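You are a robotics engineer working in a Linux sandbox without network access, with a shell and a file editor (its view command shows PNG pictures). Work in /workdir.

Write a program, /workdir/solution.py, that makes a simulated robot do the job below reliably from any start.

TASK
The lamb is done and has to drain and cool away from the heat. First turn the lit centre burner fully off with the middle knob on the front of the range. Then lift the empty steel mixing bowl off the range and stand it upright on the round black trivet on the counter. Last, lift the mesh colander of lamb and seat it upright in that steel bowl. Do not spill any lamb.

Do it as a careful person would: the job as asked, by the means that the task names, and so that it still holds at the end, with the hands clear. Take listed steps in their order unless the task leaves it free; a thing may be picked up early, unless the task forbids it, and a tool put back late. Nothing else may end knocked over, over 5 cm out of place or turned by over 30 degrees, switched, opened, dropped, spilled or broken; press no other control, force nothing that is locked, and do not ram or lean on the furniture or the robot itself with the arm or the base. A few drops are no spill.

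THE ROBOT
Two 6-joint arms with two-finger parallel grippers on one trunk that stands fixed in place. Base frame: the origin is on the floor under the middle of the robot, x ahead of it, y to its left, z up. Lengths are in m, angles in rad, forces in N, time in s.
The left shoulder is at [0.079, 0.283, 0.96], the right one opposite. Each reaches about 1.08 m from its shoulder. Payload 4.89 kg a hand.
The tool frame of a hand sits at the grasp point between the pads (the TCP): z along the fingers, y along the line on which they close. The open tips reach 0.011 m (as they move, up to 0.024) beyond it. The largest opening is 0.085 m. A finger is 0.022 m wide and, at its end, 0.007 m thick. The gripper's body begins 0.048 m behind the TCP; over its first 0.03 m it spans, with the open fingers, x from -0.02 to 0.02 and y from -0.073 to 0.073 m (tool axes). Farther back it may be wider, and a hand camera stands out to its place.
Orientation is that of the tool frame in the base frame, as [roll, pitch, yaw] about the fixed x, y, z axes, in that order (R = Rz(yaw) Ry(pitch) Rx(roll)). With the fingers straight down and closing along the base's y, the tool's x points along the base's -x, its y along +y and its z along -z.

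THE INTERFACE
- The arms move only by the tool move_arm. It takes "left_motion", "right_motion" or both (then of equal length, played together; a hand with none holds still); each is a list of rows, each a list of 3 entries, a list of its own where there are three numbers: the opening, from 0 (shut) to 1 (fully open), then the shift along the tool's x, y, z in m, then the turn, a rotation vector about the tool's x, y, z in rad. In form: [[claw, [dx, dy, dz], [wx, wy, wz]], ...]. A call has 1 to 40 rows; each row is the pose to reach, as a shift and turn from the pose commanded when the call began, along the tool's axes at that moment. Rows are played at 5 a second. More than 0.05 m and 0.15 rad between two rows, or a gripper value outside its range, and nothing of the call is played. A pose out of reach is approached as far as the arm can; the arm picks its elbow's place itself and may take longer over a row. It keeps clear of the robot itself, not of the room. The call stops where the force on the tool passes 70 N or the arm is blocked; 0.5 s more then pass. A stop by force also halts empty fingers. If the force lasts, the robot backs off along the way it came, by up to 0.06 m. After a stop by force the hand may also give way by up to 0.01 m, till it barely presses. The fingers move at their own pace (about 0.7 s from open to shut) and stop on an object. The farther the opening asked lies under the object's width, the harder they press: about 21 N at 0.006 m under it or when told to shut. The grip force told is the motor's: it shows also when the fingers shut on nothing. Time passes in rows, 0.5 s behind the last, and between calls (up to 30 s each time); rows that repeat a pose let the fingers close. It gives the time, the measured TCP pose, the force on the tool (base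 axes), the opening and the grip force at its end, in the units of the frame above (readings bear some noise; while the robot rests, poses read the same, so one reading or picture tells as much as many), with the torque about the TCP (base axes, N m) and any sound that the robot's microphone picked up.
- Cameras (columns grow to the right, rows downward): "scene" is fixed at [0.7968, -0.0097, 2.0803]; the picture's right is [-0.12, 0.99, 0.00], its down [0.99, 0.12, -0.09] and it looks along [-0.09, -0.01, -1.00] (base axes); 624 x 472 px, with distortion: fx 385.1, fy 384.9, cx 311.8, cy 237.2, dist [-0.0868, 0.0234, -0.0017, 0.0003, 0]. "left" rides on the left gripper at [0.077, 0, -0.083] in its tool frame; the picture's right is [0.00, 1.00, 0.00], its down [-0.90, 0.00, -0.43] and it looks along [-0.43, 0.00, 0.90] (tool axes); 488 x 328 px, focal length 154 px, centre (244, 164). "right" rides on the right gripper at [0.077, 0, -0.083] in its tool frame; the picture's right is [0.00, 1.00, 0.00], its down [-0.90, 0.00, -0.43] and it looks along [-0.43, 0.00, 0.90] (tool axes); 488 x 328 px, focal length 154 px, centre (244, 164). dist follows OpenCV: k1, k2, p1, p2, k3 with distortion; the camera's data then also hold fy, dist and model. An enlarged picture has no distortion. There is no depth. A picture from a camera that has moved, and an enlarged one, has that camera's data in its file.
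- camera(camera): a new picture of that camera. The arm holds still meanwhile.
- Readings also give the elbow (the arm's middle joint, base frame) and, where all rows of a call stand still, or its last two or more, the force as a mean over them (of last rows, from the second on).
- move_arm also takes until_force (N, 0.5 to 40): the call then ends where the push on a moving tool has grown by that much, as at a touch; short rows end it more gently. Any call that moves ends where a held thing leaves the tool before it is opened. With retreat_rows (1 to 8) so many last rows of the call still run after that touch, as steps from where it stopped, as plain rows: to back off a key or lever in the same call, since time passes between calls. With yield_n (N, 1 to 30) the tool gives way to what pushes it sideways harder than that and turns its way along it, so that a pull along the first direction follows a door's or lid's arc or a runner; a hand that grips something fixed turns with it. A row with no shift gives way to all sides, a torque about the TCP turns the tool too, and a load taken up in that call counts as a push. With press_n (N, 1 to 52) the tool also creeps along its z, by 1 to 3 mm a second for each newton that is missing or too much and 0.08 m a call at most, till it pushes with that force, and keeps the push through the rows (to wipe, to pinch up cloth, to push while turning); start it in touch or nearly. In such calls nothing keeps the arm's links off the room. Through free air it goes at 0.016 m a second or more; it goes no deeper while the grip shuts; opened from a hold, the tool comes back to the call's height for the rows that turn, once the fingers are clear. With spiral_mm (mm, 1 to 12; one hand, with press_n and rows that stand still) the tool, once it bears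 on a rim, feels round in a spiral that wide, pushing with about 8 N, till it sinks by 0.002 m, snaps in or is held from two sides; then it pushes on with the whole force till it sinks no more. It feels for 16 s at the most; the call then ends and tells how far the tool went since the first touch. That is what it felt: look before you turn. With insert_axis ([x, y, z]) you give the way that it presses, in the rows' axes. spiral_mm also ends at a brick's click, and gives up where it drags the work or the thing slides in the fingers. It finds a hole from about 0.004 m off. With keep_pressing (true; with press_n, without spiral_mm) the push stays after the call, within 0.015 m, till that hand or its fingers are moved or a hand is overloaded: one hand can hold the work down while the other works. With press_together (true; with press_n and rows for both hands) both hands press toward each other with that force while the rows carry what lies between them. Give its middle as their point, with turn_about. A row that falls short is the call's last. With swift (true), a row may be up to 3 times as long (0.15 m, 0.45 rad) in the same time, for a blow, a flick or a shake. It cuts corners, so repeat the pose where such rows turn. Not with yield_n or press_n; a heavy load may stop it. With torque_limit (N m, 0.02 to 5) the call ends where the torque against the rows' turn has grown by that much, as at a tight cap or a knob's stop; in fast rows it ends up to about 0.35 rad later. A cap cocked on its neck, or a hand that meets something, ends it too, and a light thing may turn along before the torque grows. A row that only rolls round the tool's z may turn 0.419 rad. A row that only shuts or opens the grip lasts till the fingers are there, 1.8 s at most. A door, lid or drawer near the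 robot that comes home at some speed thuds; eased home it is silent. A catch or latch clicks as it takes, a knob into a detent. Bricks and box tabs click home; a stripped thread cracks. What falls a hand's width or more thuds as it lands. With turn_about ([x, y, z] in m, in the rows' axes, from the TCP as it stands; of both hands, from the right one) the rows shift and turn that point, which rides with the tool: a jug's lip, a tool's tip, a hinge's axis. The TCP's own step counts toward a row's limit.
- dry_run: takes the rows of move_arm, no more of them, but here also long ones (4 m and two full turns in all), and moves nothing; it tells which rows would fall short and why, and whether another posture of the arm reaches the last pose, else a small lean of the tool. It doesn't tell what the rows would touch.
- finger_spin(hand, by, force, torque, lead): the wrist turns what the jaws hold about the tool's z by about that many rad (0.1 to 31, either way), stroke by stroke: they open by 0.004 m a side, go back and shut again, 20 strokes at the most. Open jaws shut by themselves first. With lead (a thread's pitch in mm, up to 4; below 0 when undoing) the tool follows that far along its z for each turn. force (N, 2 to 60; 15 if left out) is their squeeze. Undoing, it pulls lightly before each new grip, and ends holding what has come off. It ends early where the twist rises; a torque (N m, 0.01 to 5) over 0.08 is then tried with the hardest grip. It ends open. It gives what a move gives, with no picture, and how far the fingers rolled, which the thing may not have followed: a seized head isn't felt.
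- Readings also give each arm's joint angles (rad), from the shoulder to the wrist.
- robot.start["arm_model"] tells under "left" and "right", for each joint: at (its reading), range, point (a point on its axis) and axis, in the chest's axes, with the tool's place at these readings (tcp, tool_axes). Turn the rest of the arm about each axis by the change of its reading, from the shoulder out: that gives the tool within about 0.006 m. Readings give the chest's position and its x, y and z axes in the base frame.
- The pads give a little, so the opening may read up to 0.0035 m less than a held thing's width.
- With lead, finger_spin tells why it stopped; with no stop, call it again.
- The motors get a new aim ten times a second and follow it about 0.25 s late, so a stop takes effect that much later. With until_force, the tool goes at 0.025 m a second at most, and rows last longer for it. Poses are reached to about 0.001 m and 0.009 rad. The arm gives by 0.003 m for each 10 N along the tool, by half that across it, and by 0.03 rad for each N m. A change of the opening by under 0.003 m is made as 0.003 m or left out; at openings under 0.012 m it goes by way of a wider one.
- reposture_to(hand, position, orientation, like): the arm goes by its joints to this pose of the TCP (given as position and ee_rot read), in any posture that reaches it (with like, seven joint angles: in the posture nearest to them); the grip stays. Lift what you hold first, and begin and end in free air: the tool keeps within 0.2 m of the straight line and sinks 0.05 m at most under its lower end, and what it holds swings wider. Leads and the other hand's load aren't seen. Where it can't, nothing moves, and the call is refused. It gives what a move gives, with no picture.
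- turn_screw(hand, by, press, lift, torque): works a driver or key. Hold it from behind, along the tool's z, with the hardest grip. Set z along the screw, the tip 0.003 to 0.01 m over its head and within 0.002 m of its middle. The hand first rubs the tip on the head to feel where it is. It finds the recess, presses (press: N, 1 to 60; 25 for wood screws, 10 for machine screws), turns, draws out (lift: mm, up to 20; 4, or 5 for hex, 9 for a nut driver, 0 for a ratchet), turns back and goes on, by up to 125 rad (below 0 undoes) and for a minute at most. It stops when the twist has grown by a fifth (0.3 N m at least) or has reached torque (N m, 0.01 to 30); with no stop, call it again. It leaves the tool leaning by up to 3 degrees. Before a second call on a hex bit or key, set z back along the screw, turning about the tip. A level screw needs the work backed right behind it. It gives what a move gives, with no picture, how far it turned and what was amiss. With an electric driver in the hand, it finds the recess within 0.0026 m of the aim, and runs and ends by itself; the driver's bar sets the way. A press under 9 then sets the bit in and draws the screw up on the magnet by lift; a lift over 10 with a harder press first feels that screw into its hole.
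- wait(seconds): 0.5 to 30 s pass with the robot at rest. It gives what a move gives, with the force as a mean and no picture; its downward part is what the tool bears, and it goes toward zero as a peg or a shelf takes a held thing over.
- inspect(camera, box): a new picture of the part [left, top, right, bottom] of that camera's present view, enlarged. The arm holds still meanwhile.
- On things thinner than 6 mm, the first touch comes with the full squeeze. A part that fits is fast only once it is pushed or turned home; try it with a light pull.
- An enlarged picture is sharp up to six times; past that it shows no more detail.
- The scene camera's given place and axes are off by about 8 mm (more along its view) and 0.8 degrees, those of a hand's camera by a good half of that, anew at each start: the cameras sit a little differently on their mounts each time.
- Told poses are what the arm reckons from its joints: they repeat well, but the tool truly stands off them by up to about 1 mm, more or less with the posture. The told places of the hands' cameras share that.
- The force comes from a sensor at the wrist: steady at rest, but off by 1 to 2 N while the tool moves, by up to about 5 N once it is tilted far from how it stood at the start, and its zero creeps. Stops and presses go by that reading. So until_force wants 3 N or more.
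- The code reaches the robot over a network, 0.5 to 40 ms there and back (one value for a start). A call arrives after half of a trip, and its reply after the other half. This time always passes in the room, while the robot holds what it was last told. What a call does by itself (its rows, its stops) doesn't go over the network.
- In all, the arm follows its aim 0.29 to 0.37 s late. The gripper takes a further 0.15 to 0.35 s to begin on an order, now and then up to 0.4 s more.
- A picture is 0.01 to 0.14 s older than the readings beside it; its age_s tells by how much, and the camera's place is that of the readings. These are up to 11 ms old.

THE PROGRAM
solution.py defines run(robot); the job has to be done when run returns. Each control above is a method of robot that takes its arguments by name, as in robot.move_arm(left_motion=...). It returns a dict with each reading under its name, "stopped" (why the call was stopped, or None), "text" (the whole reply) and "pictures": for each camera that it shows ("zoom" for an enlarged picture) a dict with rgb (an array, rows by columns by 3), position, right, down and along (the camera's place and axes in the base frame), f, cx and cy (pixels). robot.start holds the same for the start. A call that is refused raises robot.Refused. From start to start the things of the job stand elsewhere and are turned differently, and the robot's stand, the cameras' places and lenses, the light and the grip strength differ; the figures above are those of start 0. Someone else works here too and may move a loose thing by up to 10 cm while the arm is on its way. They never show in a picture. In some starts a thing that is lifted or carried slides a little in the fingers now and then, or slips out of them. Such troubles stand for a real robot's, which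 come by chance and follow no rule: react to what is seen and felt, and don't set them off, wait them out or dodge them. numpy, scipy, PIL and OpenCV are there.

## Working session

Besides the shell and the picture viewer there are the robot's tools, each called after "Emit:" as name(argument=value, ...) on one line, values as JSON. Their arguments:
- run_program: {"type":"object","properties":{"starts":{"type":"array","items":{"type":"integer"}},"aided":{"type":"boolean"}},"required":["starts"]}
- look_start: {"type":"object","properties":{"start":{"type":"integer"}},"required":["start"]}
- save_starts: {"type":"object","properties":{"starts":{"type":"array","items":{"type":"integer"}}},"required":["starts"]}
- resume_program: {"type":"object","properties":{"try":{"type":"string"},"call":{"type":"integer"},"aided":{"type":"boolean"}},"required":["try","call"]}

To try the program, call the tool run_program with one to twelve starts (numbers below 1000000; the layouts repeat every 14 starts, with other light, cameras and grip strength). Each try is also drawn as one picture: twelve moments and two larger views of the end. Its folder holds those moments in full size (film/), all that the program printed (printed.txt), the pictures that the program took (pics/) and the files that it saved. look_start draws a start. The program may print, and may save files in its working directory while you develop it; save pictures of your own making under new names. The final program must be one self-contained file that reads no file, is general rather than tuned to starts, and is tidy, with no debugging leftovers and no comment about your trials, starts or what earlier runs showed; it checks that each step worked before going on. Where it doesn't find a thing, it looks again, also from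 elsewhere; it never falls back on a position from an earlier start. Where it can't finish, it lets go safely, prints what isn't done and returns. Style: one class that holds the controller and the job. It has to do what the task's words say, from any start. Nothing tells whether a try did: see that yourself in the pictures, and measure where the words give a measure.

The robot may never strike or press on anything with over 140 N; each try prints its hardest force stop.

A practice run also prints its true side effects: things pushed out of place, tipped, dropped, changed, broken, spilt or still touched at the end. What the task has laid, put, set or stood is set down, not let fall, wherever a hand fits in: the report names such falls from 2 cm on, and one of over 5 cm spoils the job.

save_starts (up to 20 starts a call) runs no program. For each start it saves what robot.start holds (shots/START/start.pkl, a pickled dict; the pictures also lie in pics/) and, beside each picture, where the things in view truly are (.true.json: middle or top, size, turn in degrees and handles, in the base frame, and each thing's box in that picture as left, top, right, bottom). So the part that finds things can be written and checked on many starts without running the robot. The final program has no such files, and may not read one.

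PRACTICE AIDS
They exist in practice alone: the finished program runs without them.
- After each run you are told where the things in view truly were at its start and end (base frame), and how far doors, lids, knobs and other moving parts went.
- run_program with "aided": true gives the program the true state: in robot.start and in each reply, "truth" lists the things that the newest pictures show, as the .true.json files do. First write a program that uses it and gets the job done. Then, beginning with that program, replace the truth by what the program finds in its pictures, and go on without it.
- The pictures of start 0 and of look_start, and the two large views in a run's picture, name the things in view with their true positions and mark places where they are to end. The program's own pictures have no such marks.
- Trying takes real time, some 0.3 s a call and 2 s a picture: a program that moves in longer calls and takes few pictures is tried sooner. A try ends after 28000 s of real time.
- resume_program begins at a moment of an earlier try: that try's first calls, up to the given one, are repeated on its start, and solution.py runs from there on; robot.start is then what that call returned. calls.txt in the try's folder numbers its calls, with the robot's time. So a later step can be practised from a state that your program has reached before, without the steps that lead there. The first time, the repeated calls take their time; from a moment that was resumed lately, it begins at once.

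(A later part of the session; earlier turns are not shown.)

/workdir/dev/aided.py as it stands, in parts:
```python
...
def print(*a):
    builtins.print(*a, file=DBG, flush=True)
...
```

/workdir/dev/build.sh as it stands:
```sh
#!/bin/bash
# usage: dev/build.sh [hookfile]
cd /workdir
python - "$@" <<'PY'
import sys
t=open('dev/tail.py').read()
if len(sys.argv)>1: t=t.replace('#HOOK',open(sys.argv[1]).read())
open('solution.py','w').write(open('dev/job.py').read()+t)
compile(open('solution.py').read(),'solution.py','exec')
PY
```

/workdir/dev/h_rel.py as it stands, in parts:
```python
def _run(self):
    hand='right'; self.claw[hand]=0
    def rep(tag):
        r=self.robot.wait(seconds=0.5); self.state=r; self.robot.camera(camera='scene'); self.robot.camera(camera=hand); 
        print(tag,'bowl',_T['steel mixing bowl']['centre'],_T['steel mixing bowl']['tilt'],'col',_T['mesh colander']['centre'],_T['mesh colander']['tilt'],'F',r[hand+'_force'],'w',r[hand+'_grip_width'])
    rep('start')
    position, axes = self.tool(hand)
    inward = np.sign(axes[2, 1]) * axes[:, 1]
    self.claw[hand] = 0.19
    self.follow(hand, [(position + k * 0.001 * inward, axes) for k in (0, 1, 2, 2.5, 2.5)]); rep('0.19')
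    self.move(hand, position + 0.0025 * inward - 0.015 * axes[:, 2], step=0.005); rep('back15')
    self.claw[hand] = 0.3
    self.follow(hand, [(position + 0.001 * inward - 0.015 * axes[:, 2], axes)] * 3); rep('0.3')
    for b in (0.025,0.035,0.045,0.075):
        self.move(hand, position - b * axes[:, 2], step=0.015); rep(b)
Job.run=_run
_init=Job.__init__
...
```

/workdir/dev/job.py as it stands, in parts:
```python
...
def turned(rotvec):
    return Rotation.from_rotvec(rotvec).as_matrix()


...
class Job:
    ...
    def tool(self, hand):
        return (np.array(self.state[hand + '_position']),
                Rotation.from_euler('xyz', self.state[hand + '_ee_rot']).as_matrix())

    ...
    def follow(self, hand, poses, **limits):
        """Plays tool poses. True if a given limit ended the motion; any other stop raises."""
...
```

Emit:
run_program(starts=[0,1,5,10,11,12], aided=true)

```text
start 0: the program ran to its end; ended at 360 s after 243 calls; force stops 0; side effects: none; picture: runs/019_start0/film.png
truly, at the start (base frame, m): centre burner knob middle [0.715, 0.2, 0.832], turned to 90.0 degrees (shut 0.0, open 165.0); steel mixing bowl middle [0.891, -0.021, 0.99], turned -90.0 degrees; trivet middle [0.739, -0.41, 0.929], turned -165.0 degrees; mesh colander middle [0.881, 0.429, 1.009], turned -90.0 degrees; bowl top [0.891, -0.021, 0.949], turned -90.0 degrees; front left burner knob middle [0.715, 0.355, 0.832], turned to 0.0 degrees (shut 0.0, open 165.0); wooden spatula middle [0.81, 0.144, 0.949], turned 84.0 degrees; back left burner knob middle [0.715, 0.44, 0.832], turned to 0.0 degrees (shut 0.0, open 165.0); oven light knob middle [0.715, 0.525, 0.832], turned to 0.0 degrees (shut 0.0, open 90.0)
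truly, at the end (base frame, m): centre burner knob middle [0.715, 0.2, 0.832], turned to -0.0 degrees (shut 0.0, open 165.0); steel mixing bowl middle [0.735, -0.414, 0.983], turned -91.0 degrees; trivet middle [0.739, -0.41, 0.929], turned -165.0 degrees; mesh colander middle [0.735, -0.412, 1.006], turned -107.0 degrees; bowl top [0.735, -0.414, 0.942], turned -91.0 degrees
truly, parts that move: centre burner knob turns from 0 (shut) to 165 (open) degrees: 90 at the start, -0 to 90.3 on the way, -0 at the end; front left burner knob turns from 0 (shut) to 165 (open) degrees: 0 at the start, 0 to 0 on the way, 0 at the end; back left burner knob turns from 0 (shut) to 165 (open) degrees: 0 at the start, 0 to 0 on the way, 0 at the end; oven light knob turns from 0 (shut) to 90 (open) degrees: 0 at the start, 0 to 0 on the way, 0 at the end; front right burner knob turns from 0 (shut) to 165 (open) degrees: 0 at the start, 0 to 0 on the way, 0 at the end; back right burner knob turns from 0 (shut) to 165 (open) degrees: 0 at the start, 0 to 0 on the way, 0 at the end; oven dial turns from 0 (shut) to 260 (open) degrees: 0 at the start, 0 to 0 on the way, 0 at the end; oven door turns from 0 (shut) to 88 (open) degrees: -0 at the start, -0 to -0 on the way, -0 at the end
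SHIFT ('bowl',) [-0.0103 -0.0995]
Setback: the bowl does not stand as it did
SHIFT ('trivet',) [-0.0999 -0.0046]
SHIFT ('colander',) [-0.0962  0.0271]
Setback: the colander does not stand as it did
SHIFT ('bowl',) [ 0.0487 -0.0874]
Done: the burner is off, and the colander sits in the bowl on the trivet.

start 1: the program ran to its end; ended at 383 s after 258 calls; force stops 0; side effects: none; picture: runs/019_start1/film.png
truly, at the start (base frame, m): centre burner knob middle [0.765, 0.2, 0.832], turned to 90.0 degrees (shut 0.0, open 165.0); steel mixing bowl middle [0.941, -0.021, 0.99], turned -90.0 degrees; trivet middle [0.819, -0.437, 0.929], turned 76.0 degrees; mesh colander middle [0.931, 0.429, 1.009], turned -90.0 degrees; bowl top [0.941, -0.021, 0.949], turned -90.0 degrees; wooden spatula middle [0.86, 0.144, 0.949], turned 84.0 degrees
truly, at the end (base frame, m): centre burner knob middle [0.765, 0.2, 0.832], turned to -0.0 degrees (shut 0.0, open 165.0); steel mixing bowl middle [0.822, -0.438, 0.983], turned -90.0 degrees; trivet middle [0.819, -0.437, 0.929], turned 76.0 degrees; mesh colander middle [0.833, -0.447, 1.006], turned -109.0 degrees; bowl top [0.822, -0.438, 0.942], turned -90.0 degrees
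truly, parts that move: centre burner knob turns from 0 (shut) to 165 (open) degrees: 90 at the start, -0 to 90 on the way, -0 at the end; back left burner knob turns from 0 (shut) to 165 (open) degrees: 0 at the start, 0 to 0 on the way, 0 at the end; front left burner knob turns from 0 (shut) to 165 (open) degrees: 0 at the start, 0 to 0 on the way, 0 at the end; oven light knob turns from 0 (shut) to 90 (open) degrees: 0 at the start, 0 to 0 on the way, 0 at the end; front right burner knob turns from 0 (shut) to 165 (open) degrees: 0 at the start, 0 to 0 on the way, 0 at the end; back right burner knob turns from 0 (shut) to 165 (open) degrees: 0 at the start, 0 to 0 on the way, 0 at the end; oven dial turns from 0 (shut) to 260 (open) degrees: 0 at the start, 0 to 0 on the way, 0 at the end; oven door turns from 0 (shut) to 88 (open) degrees: -0 at the start, -0 to -0 on the way, -0 at the end
SHIFT ('bowl',) [-0.0153  0.0988]
Setback: the bowl does not stand as it did
SHIFT ('trivet',) [ 0.0011 -0.1   ]
SHIFT ('colander',) [-0.0996  0.009 ]
Setback: the colander does not stand as it did
SHIFT ('bowl',) [-0.098  -0.0199]
Done: the burner is off, and the colander sits in the bowl on the trivet.

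start 5: the program ran to its end; ended at 260 s after 179 calls; force stops 0; side effects: none; picture: runs/019_start5/film.png
truly, at the start (base frame, m): centre burner knob middle [0.716, 0.25, 0.832], turned to 90.0 degrees (shut 0.0, open 165.0); steel mixing bowl middle [0.891, 0.028, 0.99], turned -90.0 degrees; trivet middle [0.73, -0.298, 0.929], turned -180.0 degrees; mesh colander middle [0.881, 0.479, 1.009], turned -90.0 degrees; bowl top [0.891, 0.028, 0.949], turned -90.0 degrees
truly, at the end (base frame, m): centre burner knob middle [0.716, 0.25, 0.832], turned to -0.0 degrees (shut 0.0, open 165.0); steel mixing bowl middle [0.728, -0.299, 0.983], turned -89.0 degrees; trivet middle [0.73, -0.298, 0.929], turned -180.0 degrees; mesh colander middle [0.73, -0.297, 1.006], turned -112.0 degrees; bowl top [0.728, -0.299, 0.942], turned -89.0 degrees
truly, parts that move: centre burner knob turns from 0 (shut) to 165 (open) degrees: 90 at the start, 0 to 91.5 on the way, -0 at the end; back left burner knob turns from 0 (shut) to 165 (open) degrees: 0 at the start, 0 to 0 on the way, 0 at the end; front left burner knob turns from 0 (shut) to 165 (open) degrees: 0 at the start, 0 to 0 on the way, 0 at the end; oven light knob turns from 0 (shut) to 90 (open) degrees: 0 at the start, 0 to 0 on the way, 0 at the end; front right burner knob turns from 0 (shut) to 165 (open) degrees: 0 at the start, 0 to 0 on the way, 0 at the end; back right burner knob turns from 0 (shut) to 165 (open) degrees: 0 at the start, 0 to 0 on the way, 0 at the end; oven dial turns from 0 (shut) to 260 (open) degrees: 0 at the start, 0 to 0 on the way, 0 at the end; oven door turns from 0 (shut) to 88 (open) degrees: -0 at the start, -0 to -0 on the way, -0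 at the end
SHIFT ('bowl',) [0.0799 0.0602]
Setback: the bowl does not stand as it did
SHIFT ('trivet',) [ 0.0558 -0.083 ]
SHIFT ('colander',) [ 0.0104 -0.0995]
Setback: the colander does not stand as it did
SHIFT ('bowl',) [0.0981 0.0195]
Done: the burner is off, and the colander sits in the bowl on the trivet.

start 10: the program ran to its end; ended at 365 s after 249 calls; force stops 0; side effects: none; picture: runs/019_start10/film.png
truly, at the start (base frame, m): centre burner knob middle [0.715, 0.15, 0.832], turned to 90.0 degrees (shut 0.0, open 165.0); steel mixing bowl middle [0.891, -0.071, 0.99], turned -90.0 degrees; trivet middle [0.764, -0.593, 0.929], turned 23.0 degrees; mesh colander middle [0.881, 0.379, 1.009], turned -90.0 degrees; bowl top [0.891, -0.071, 0.949], turned -90.0 degrees
truly, at the end (base frame, m): centre burner knob middle [0.715, 0.15, 0.832], turned to 1.4 degrees (shut 0.0, open 165.0); steel mixing bowl middle [0.761, -0.597, 0.983], turned -92.0 degrees; trivet middle [0.764, -0.593, 0.929], turned 23.0 degrees; mesh colander middle [0.762, -0.597, 1.006], turned -108.0 degrees; bowl top [0.761, -0.597, 0.942], turned -92.0 degrees
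truly, parts that move: centre burner knob turns from 0 (shut) to 165 (open) degrees: 90 at the start, 1.4 to 90 on the way, 1.4 at the end; back left burner knob turns from 0 (shut) to 165 (open) degrees: 0 at the start, 0 to 0 on the way, 0 at the end; oven light knob turns from 0 (shut) to 90 (open) degrees: 0 at the start, 0 to 0 on the way, 0 at the end; front left burner knob turns from 0 (shut) to 165 (open) degrees: 0 at the start, 0 to 0 on the way, 0 at the end; front right burner knob turns from 0 (shut) to 165 (open) degrees: 0 at the start, 0 to 0 on the way, 0 at the end; back right burner knob turns from 0 (shut) to 165 (open) degrees: 0 at the start, 0 to 0 on the way, 0 at the end; oven dial turns from 0 (shut) to 260 (open) degrees: 0 at the start, 0 to 0 on the way, 0 at the end; oven door turns from 0 (shut) to 88 (open) degrees: -0 at the start, -0 to -0 on the way, -0 at the end
SHIFT ('bowl',) [-0.0497 -0.0868]
Setback: the bowl does not stand as it did
SHIFT ('trivet',) [-0.1    -0.0027]
SHIFT ('colander',) [0.0901 0.0434]
Setback: the colander does not stand as it did
SHIFT ('bowl',) [-0.0919 -0.0395]
Done: the burner is off, and the colander sits in the bowl on the trivet.

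start 11: the program ran to its end; ended at 346 s after 233 calls; force stops 0; side effects: none; picture: runs/019_start11/film.png
truly, at the start (base frame, m): centre burner knob middle [0.666, 0.2, 0.832], turned to 90.0 degrees (shut 0.0, open 165.0); steel mixing bowl middle [0.841, -0.022, 0.99], turned -90.0 degrees; trivet middle [0.674, -0.465, 0.929], turned 159.0 degrees; mesh colander middle [0.831, 0.429, 1.009], turned -90.0 degrees; bowl top [0.841, -0.022, 0.949], turned -90.0 degrees
truly, at the end (base frame, m): centre burner knob middle [0.666, 0.2, 0.832], turned to -0.0 degrees (shut 0.0, open 165.0); steel mixing bowl middle [0.675, -0.466, 0.983], turned -92.0 degrees; mesh colander middle [0.674, -0.462, 1.006], turned -105.0 degrees; bowl top [0.675, -0.466, 0.942], turned -92.0 degrees
truly, parts that move: centre burner knob turns from 0 (shut) to 165 (open) degrees: 90 at the start, -0 to 90 on the way, -0 at the end; back left burner knob turns from 0 (shut) to 165 (open) degrees: 0 at the start, 0 to 0 on the way, 0 at the end; front left burner knob turns from 0 (shut) to 165 (open) degrees: 0 at the start, 0 to 0 on the way, 0 at the end; oven light knob turns from 0 (shut) to 90 (open) degrees: 0 at the start, 0 to 0 on the way, 0 at the end; front right burner knob turns from 0 (shut) to 165 (open) degrees: 0 at the start, 0 to 0 on the way, 0 at the end; back right burner knob turns from 0 (shut) to 165 (open) degrees: 0 at the start, 0 to 0 on the way, 0 at the end; oven dial turns from 0 (shut) to 260 (open) degrees: 0 at the start, 0 to 0 on the way, 0 at the end; oven door turns from 0 (shut) to 88 (open) degrees: -0 at the start, -0 to -0 on the way, -0 at the end
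SHIFT ('bowl',) [-0.0885 -0.0466]
Setback: the bowl does not stand as it did
SHIFT ('trivet',) [ 0.0327 -0.0945]
SHIFT ('colander',) [-0.0953 -0.0302]
Setback: the colander does not stand as it did
SHIFT ('bowl',) [ 0.0738 -0.0675]
Done: the burner is off, and the colander sits in the bowl on the trivet.

start 12: the program ran to its end; ended at 304 s after 204 calls; force stops 0; side effects: none; picture: runs/019_start12/film.png
truly, at the start (base frame, m): centre burner knob middle [0.647, -0.294, 0.832], turned to 90.0 degrees (shut 0.0, open 165.0); steel mixing bowl middle [0.615, -0.574, 0.99], turned -135.0 degrees; trivet middle [0.221, -0.789, 0.929], turned 135.0 degrees; mesh colander middle [0.926, -0.249, 1.009], turned -135.0 degrees; bowl top [0.615, -0.574, 0.949], turned -135.0 degrees; large burner cap middle [0.624, -0.594, 0.908], turned -135.0 degrees; wooden spatula middle [0.675, -0.4, 0.949], turned 39.0 degrees; oven dial middle [0.418, -0.524, 0.832], turned to 0.0 degrees (shut 0.0, open 260.0); back right burner knob middle [0.478, -0.463, 0.832], turned to 0.0 degrees (shut 0.0, open 165.0); burner grate middle [0.706, -0.682, 0.916], turned -135.0 degrees; front right burner knob middle [0.538, -0.403, 0.832], turned to 0.0 degrees (shut 0.0, open 165.0); hollowed pepper middle [0.46, -0.905, 0.964], turned -135.0 degrees
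truly, at the end (base frame, m): centre burner knob middle [0.647, -0.294, 0.832], turned to -0.0 degrees (shut 0.0, open 165.0); steel mixing bowl middle [0.221, -0.785, 0.983], turned -133.0 degrees; mesh colander middle [0.222, -0.787, 1.006], turned -130.0 degrees; bowl top [0.221, -0.785, 0.942], turned -133.0 degrees; wooden spatula middle [0.675, -0.4, 0.949], turned 39.0 degrees; oven dial middle [0.418, -0.524, 0.832], turned to 0.0 degrees (shut 0.0, open 260.0); large burner cap middle [0.624, -0.594, 0.908], turned -135.0 degrees; back right burner knob middle [0.478, -0.463, 0.832], turned to 0.0 degrees (shut 0.0, open 165.0)
truly, parts that move: centre burner knob turns from 0 (shut) to 165 (open) degrees: 90 at the start, -0 to 90.3 on the way, -0 at the end; oven dial turns from 0 (shut) to 260 (open) degrees: 0 at the start, 0 to 0 on the way, 0 at the end; back right burner knob turns from 0 (shut) to 165 (open) degrees: 0 at the start, 0 to 0 on the way, 0 at the end; front right burner knob turns from 0 (shut) to 165 (open) degrees: 0 at the start, 0 to 0 on the way, 0 at the end; front left burner knob turns from 0 (shut) to 165 (open) degrees: 0 at the start, 0 to 0 on the way, 0 at the end; back left burner knob turns from 0 (shut) to 165 (open) degrees: 0 at the start, 0 to 0 on the way, 0 at the end; oven light knob turns from 0 (shut) to 90 (open) degrees: 0 at the start, 0 to 0 on the way, 0 at the end; oven door turns from 0 (shut) to 88 (open) degrees: -0 at the start, -0 to -0 on the way, -0 at the end
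SHIFT ('bowl',) [0.0968 0.0252]
Setback: the bowl does not stand as it did
SHIFT ('trivet',) [0.0828 0.0561]
SHIFT ('colander',) [-0.0978 -0.021 ]
Setback: the colander does not stand as it did
SHIFT ('bowl',) [0.059  0.0807]
Done: the burner is off, and the colander sits in the bowl on the trivet.
```

```bash
cd /workdir; for d in runs/019_start{10,5,0}; do grep -E "bar_angle|fit_knob|STOP turn|flame" $d/dbg.txt | cut -c1-260; done; sed -n 36,48p runs/019_start10/calls.txt; grep -n "def turn_burner_off" -A38 dev/job.py | tail -24; ls runs/019_start10; grep -h "STOP turn" runs/01[789]*/dbg.txt | sed -E 's/.*(row [0-9]+).*measured one/\1/' | cut -c1-100
```

```text
     fit_knob_row [ 0.732   0.1511  0.832  -0.0003] [0.732, 0.15, 0.832]
     fit_knob_row [0.732  0.1507 0.832  0.0007] [0.732, 0.15, 0.832]
     bar_angle 92
#41 t=62.6 STOP turn_burner_off left stopped in row 24 (left hand): the torque grew by the amount asked; the commanded pose is now the measured one [0.6797, 0.1498, 0.8324] [-2.4, -2.2, 2.2] 0.0147 []
     bar_angle 2
     flame_area 0.0
     fit_knob_row [ 0.7318  0.249   0.8319 -0.0011] [0.732, 0.25, 0.832]
     fit_knob_row [ 0.7316  0.2491  0.8321 -0.0015] [0.732, 0.25, 0.832]
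     bar_angle 92
#41 t=61.4 STOP turn_burner_off left stopped in row 24 (left hand): the torque grew by the amount asked; the commanded pose is now the measured one [0.6798, 0.2492, 0.8321] [-1.7, 0.9, 3.5] 0.0148 []
     bar_angle 0
     flame_area 0.0
     fit_knob_row [ 0.7314  0.1983  0.8315 -0.0025] [0.732, 0.2, 0.832]
     fit_knob_row [ 0.7313  0.1984  0.8317 -0.0027] [0.732, 0.2, 0.832]
     bar_angle 92
#41 t=64.1 STOP turn_burner_off left stopped in row 24 (left hand): the torque grew by the amount asked; the commanded pose is now the measured one [0.6801, 0.1995, 0.8305] [-2.2, 0.3, -1.1] 0.0148 []
     bar_angle 0
     flame_area 0.0
36 49.7 s inspect
37 52.8 s move_arm
38 53.9 s move_arm
39 55.4 s move_arm
40 57.5 s move_arm
41 62.6 s move_arm
42 64.5 s move_arm
43 65.5 s move_arm
44 66.6 s move_arm
45 67.6 s wait
46 67.6 s camera
47 67.7 s inspect
48 68.9 s move_arm
870-        self.front = wrap(row[3] + np.pi)
871-
872-        inward, angle = heading(row[3]), bar_angle(close, row)
873-        axes = turned(-(angle - 0.05) * inward) @ frame(inward, UP)
874-        self.claw[hand] = 0.45
875-        self.move(hand, row[:3] - 0.13 * inward, axes)
876-        self.move(hand, row[:3] - 0.075 * inward, axes)
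877-        self.move(hand, row[:3] - 0.052 * inward, axes, until_force=5)
878-        self.set_claw(hand, 0)
879-        if not 0.009 < self.width(hand) < 0.02:
880-            raise RuntimeError('the fingers did not close on the knob')
881-        position, axes = self.tool(hand)
882-        quick = np.arange(0, max(angle - 0.27, 0.01), 0.12)
883-        rolls = np.r_[quick, np.arange(quick[-1] + 0.025, angle + 0.3, 0.025)]
884-        at_stop = self.follow(hand, [(position, axes @ turned([0, 0, roll])) for roll in rolls],
885-                              torque_limit=0.3)
886-        self.set_claw(hand, 0.45)
887-        self.move(hand, row[:3] - 0.1 * inward)
888-        wide, close = self.face_knob(hand, row)
889-        if not at_stop or abs(bar_angle(close, row)) > 0.1 or flame_area(wide, row) > 0.04:
890-            raise RuntimeError('the burner is not fully off')
891-
892-    def stand_bowl(self):
893-        hand = 'right'
calls.txt
dbg.txt
film
film.png
log.pkl
pics
printed.txt
solution.py
row 5 [0.7286, 0.1994, 0.8308] [3.3, 4.1, -0.7] 0.0148 []
row 5 [0.6215, -0.2686, 0.8307] [2.5, 1.1, 1.4] 0.0148 []
row 4 [0.6795, 0.1992, 0.8325] [0.5, -3.0, 1.0] 0.0147 []
row 4 [0.7306, 0.1989, 0.8323] [-0.7, 0.5, -1.2] 0.0149 []
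row 5 [0.6791, 0.1994, 0.8326] [-0.8, 1.9, 1.5] 0.0144 []
row 4 [0.7291, 0.1995, 0.8324] [0.7, 5.8, 1.9] 0.0148 []
row 4 [0.7306, 0.1998, 0.8322] [-0.2, 3.9, 2.8] 0.0148 []
row 5 [0.6795, 0.149, 0.8315] [-4.6, -1.7, 5.1] 0.0148 []
row 5 [0.7285, 0.1996, 0.832] [3.0, 4.3, -0.5] 0.0148 []
row 24 [0.6803, 0.1501, 0.8324] [-2.5, -0.5, 2.3] 0.0144 []
row 5 [0.6305, 0.1994, 0.8315] [-0.8, 0.5, -2.3] 0.0149 []
row 5 [0.6788, 0.2494, 0.8312] [2.0, 5.0, -4.1] 0.0148 []
row 4 [0.7304, 0.1991, 0.8318] [-1.4, 0.3, -0.5] 0.0149 []
row 5 [0.6778, 0.2491, 0.8327] [3.9, 0.4, -1.7] 0.0148 []
row 4 [0.7293, 0.1994, 0.8324] [4.4, -0.5, 0.9] 0.0147 []
row 5 [0.68, 0.2504, 0.8316] [1.0, -0.3, -2.6] 0.0149 []
row 24 [0.6801, 0.1995, 0.8305] [-2.2, 0.3, -1.1] 0.0148 []
row 24 [0.7286, 0.1995, 0.8308] [3.9, 4.1, -2.1] 0.0148 []
row 24 [0.6797, 0.1498, 0.8324] [-2.4, -2.2, 2.2] 0.0147 []
row 24 [0.63, 0.1995, 0.831] [-0.7, -0.1, -2.6] 0.0149 []
row 24 [0.6217, -0.2688, 0.8327] [0.8, -0.1, -0.2] 0.0148 []
row 24 [0.6798, 0.2492, 0.8321] [-1.7, 0.9, 3.5] 0.0148 []
```

```bash
cd /workdir; python - <<'EOF'
s=open('dev/h_rel.py').read()
b=s.index("Job.run=_run")
s='''def _run(self):
    hand='left'; self.claw[hand]=0
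    position, axes = self.tool(hand); t0=np.array(self.state['left_torque']); last=0
    for roll in (0.3,0.8,1.2,1.35,1.42,1.46,1.5,1.53,1.56,1.59,1.62,1.65,1.68,1.72):
        self.follow(hand,[(position, axes @ turned([0,0,r])) for r in np.linspace(last,roll,int((roll-last)/0.12)+2)[1:]]); last=roll
        txt=self.state['text']
        r=self.robot.wait(seconds=0.5); self.state=r; self.robot.camera(camera=hand)
        k=_T['centre burner knob']
        print(roll,'real %.3f'%Rotation.from_matrix(axes.T@self.tool(hand)[1]).as_rotvec()[2],'T',(np.array(r['left_torque'])-t0).round(2),'F',r['left_force'],'w',r['left_grip_width'],{a:b for a,b in k.items() if 'deg' in a or 'turn' in a or 'open' in a or 'angle' in a or a=='at'},[l for l in txt.split('\\n') if 'click' in l])
    print(k)
'''+s[b:]
open('dev/h_knob.py','w').write(s)
EOF
dev/build.sh dev/h_knob.py
```

```text
(no output)
```

Emit:
resume_program(try="019_start10", call=40, aided=true)

```text
start 10: the program ran to its end; ended at 86 s after 42 calls; force stops 0; side effects: knob mid is still touched; picture: runs/020_start10/film.png
truly, at the start (base frame, m): centre burner knob middle [0.715, 0.15, 0.832], turned to 90.0 degrees (shut 0.0, open 165.0); steel mixing bowl middle [0.891, -0.071, 0.99], turned -90.0 degrees; trivet middle [0.764, -0.593, 0.929], turned 23.0 degrees; mesh colander middle [0.881, 0.379, 1.009], turned -90.0 degrees; bowl top [0.891, -0.071, 0.949], turned -90.0 degrees
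truly, at the end (base frame, m): centre burner knob middle [0.715, 0.15, 0.832], turned to -0.0 degrees (shut 0.0, open 165.0); steel mixing bowl middle [0.891, -0.071, 0.99], turned -90.0 degrees; trivet middle [0.764, -0.593, 0.929], turned 23.0 degrees; mesh colander middle [0.881, 0.379, 1.009], turned -90.0 degrees; bowl top [0.891, -0.071, 0.949], turned -90.0 degrees; front right burner knob middle [0.715, -0.005, 0.832], turned to 0.0 degrees (shut 0.0, open 165.0); front left burner knob middle [0.715, 0.305, 0.832], turned to 0.0 degrees (shut 0.0, open 165.0); wooden spatula middle [0.81, 0.094, 0.949], turned 84.0 degrees; back right burner knob middle [0.715, -0.09, 0.832], turned to 0.0 degrees (shut 0.0, open 165.0); back left burner knob middle [0.715, 0.39, 0.832], turned to 0.0 degrees (shut 0.0, open 165.0); oven door middle [0.735, 0.151, 0.515], turned to -0.0 degrees (shut 0.0, open 88.0); oven dial middle [0.715, -0.175, 0.832], turned to 0.0 degrees (shut 0.0, open 260.0); oven light knob middle [0.715, 0.475, 0.832], turned to 0.0 degrees (shut 0.0, open 90.0); large burner cap middle [0.911, 0.379, 0.908], turned -90.0 degrees; narrow burner grate middle [1.031, 0.148, 0.916], turned -90.0 degrees; burner grate middle [1.031, 0.381, 0.916], turned -90.0 degrees
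truly, parts that move: centre burner knob turns from 0 (shut) to 165 (open) degrees: 90 at the start, -0 to 90 on the way, -0 at the end; back left burner knob turns from 0 (shut) to 165 (open) degrees: 0 at the start, 0 to 0 on the way, 0 at the end; oven light knob turns from 0 (shut) to 90 (open) degrees: 0 at the start, 0 to 0 on the way, 0 at the end; front left burner knob turns from 0 (shut) to 165 (open) degrees: 0 at the start, 0 to 0 on the way, 0 at the end; front right burner knob turns from 0 (shut) to 165 (open) degrees: 0 at the start, 0 to 0 on the way, 0 at the end; back right burner knob turns from 0 (shut) to 165 (open) degrees: 0 at the start, 0 to 0 on the way, 0 at the end; oven dial turns from 0 (shut) to 260 (open) degrees: 0 at the start, 0 to 0 on the way, 0 at the end; oven door turns from 0 (shut) to 88 (open) degrees: -0 at the start, -0 to -0 on the way, -0 at the end
0.3 real 0.299 T [-0.01  0.7   0.08] F [-1.1, -3.4, 3.3] w 0.0147 {'shut_open': [0.0, 165.0]} []
0.8 real 0.801 T [0.   0.44 0.03] F [-3.1, -0.4, 2.5] w 0.0147 {'shut_open': [0.0, 165.0]} []
1.2 real 1.199 T [-0.02  0.31 -0.3 ] F [-3.4, 0.7, 5.2] w 0.0147 {'shut_open': [0.0, 165.0]} []
1.35 real 1.351 T [-0.02  0.53  0.36] F [-2.8, 0.1, 4.5] w 0.0147 {'shut_open': [0.0, 165.0]} []
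1.42 real 1.421 T [-0.04  0.4   0.06] F [-4.0, 0.6, 7.0] w 0.0147 {'shut_open': [0.0, 165.0]} []
1.46 real 1.459 T [-0.01  0.29 -0.38] F [-3.3, 1.4, 6.9] w 0.0147 {'shut_open': [0.0, 165.0]} []
1.5 real 1.500 T [-0.01  0.47  0.39] F [-3.5, 0.1, 7.2] w 0.0147 {'shut_open': [0.0, 165.0]} []
1.53 real 1.525 T [-0.01  0.46  0.25] F [-4.0, 0.3, 9.9] w 0.0147 {'shut_open': [0.0, 165.0]} []
1.56 real 1.555 T [-0.22  0.49  0.45] F [-3.9, -0.5, 9.5] w 0.0147 {'shut_open': [0.0, 165.0]} []
1.59 real 1.591 T [-0.22  0.37 -0.13] F [-4.0, 0.9, 8.7] w 0.0147 {'shut_open': [0.0, 165.0]} []
1.62 real 1.605 T [-0.73  0.4   0.05] F [-4.8, -3.2, 8.1] w 0.0147 {'shut_open': [0.0, 165.0]} []
1.65 real 1.633 T [-1.08  0.46 -0.01] F [-2.8, -5.0, 9.4] w 0.0152 {'shut_open': [0.0, 165.0]} []
1.68 real 1.681 T [-1.32  0.82 -0.22] F [-2.1, -4.7, 9.1] w 0.0163 {'shut_open': [0.0, 165.0]} []
1.72 real 1.719 T [-1.21 -0.27  0.28] F [-1.6, -7.8, 9.8] w 0.0173 {'shut_open': [0.0, 165.0]} []
{'name': 'centre burner knob', 'centre': [0.715, 0.15, 0.832], 'handles': [[0.698, 0.15, 0.832]], 'moves': 'turns', 'axis': [-1.0, 0.0, 0.0], 'pivot': [0.732, 0.15, 0.832], 'now': -0.0, 'shut_open': [0.0, 165.0]}
```

```bash
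cd /workdir; sed -i "s/{a:b for a,b in k.items() if .* or a=='at'}/k['now']/; s/    print(k)//; s/(0.3,0.8,1.2,1.35,1.42,1.46,1.5,1.53,1.56,1.59,1.62,1.65,1.68,1.72)/(1.4,1.48,1.52,1.54,1.56,1.58,1.6,1.62,1.65,1.58,1.55)/; s/int((roll-last)\/0.12)/int(abs(roll-last)\/0.12)/" dev/h_knob.py; dev/build.sh dev/h_knob.py
```

```text
(no output)
```

Emit:
resume_program(try="019_start10", call=40, aided=true)

```text
start 10: the program ran to its end; ended at 81 s after 33 calls; force stops 0; side effects: knob mid is still touched; knob mid does not stay where it was left; picture: runs/021_start10/film.png
truly, at the start (base frame, m): centre burner knob middle [0.715, 0.15, 0.832], turned to 90.0 degrees (shut 0.0, open 165.0); steel mixing bowl middle [0.891, -0.071, 0.99], turned -90.0 degrees; trivet middle [0.764, -0.593, 0.929], turned 23.0 degrees; mesh colander middle [0.881, 0.379, 1.009], turned -90.0 degrees; bowl top [0.891, -0.071, 0.949], turned -90.0 degrees
truly, at the end (base frame, m): centre burner knob middle [0.715, 0.15, 0.832], turned to 1.8 degrees (shut 0.0, open 165.0); steel mixing bowl middle [0.891, -0.071, 0.99], turned -90.0 degrees; trivet middle [0.764, -0.593, 0.929], turned 23.0 degrees; mesh colander middle [0.881, 0.379, 1.009], turned -90.0 degrees; bowl top [0.891, -0.071, 0.949], turned -90.0 degrees; front right burner knob middle [0.715, -0.005, 0.832], turned to 0.0 degrees (shut 0.0, open 165.0); front left burner knob middle [0.715, 0.305, 0.832], turned to 0.0 degrees (shut 0.0, open 165.0); wooden spatula middle [0.81, 0.094, 0.949], turned 84.0 degrees; back right burner knob middle [0.715, -0.09, 0.832], turned to 0.0 degrees (shut 0.0, open 165.0); back left burner knob middle [0.715, 0.39, 0.832], turned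 to 0.0 degrees (shut 0.0, open 165.0); oven door middle [0.735, 0.151, 0.515], turned to -0.0 degrees (shut 0.0, open 88.0); oven dial middle [0.715, -0.175, 0.832], turned to 0.0 degrees (shut 0.0, open 260.0); oven light knob middle [0.715, 0.475, 0.832], turned to 0.0 degrees (shut 0.0, open 90.0); large burner cap middle [0.911, -0.079, 0.908], turned -90.0 degrees; large burner cap middle [0.911, 0.379, 0.908], turned -90.0 degrees; narrow burner grate middle [1.031, 0.148, 0.916], turned -90.0 degrees
truly, parts that move: centre burner knob turns from 0 (shut) to 165 (open) degrees: 90 at the start, -0 to 90 on the way, 1.8 at the end; front left burner knob turns from 0 (shut) to 165 (open) degrees: 0 at the start, 0 to 0 on the way, 0 at the end; front right burner knob turns from 0 (shut) to 165 (open) degrees: 0 at the start, 0 to 0 on the way, 0 at the end; back left burner knob turns from 0 (shut) to 165 (open) degrees: 0 at the start, 0 to 0 on the way, 0 at the end; back right burner knob turns from 0 (shut) to 165 (open) degrees: 0 at the start, 0 to 0 on the way, 0 at the end; oven door turns from 0 (shut) to 88 (open) degrees: -0 at the start, -0 to -0 on the way, -0 at the end; oven light knob turns from 0 (shut) to 90 (open) degrees: 0 at the start, 0 to 0 on the way, 0 at the end; oven dial turns from 0 (shut) to 260 (open) degrees: 0 at the start, 0 to 0 on the way, 0 at the end
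1.4 real 1.400 T [-0.02  0.37 -0.25] F [-3.3, 0.8, 4.3] w 0.0147 7.6 []
1.48 real 1.482 T [-0.01  0.41  0.14] F [-3.0, -0.4, 4.3] w 0.0147 2.9 []
1.52 real 1.519 T [-0.02  0.36 -0.34] F [-2.9, 1.4, 4.4] w 0.0147 0.8 []
1.54 real 1.534 T [-0.09  0.36 -0.28] F [-3.4, 0.6, 7.1] w 0.0147 -0.0 []
1.56 real 1.553 T [-0.18  0.41  0.26] F [-3.0, -0.1, 7.0] w 0.0147 -0.0 []
1.58 real 1.577 T [-0.3   0.42 -0.17] F [-1.7, -2.9, 6.5] w 0.0147 -0.0 []
1.6 real 1.601 T [-0.38  0.37 -0.01] F [-3.7, -4.3, 8.2] w 0.0147 -0.0 []
1.62 real 1.606 T [-0.78  0.76 -0.11] F [-2.9, -4.9, 10.7] w 0.0147 -0.0 []
1.65 real 1.641 T [-1.05 -0.13  0.25] F [-1.8, -8.0, 9.4] w 0.0157 -0.0 []
1.58 real 1.603 T [-0.41  0.17  0.18] F [-3.9, -8.6, 10.5] w 0.0147 -0.0 []
1.55 real 1.563 T [-0.03  0.4   0.17] F [-1.1, -10.1, 10.3] w 0.0147 1.8 []
```

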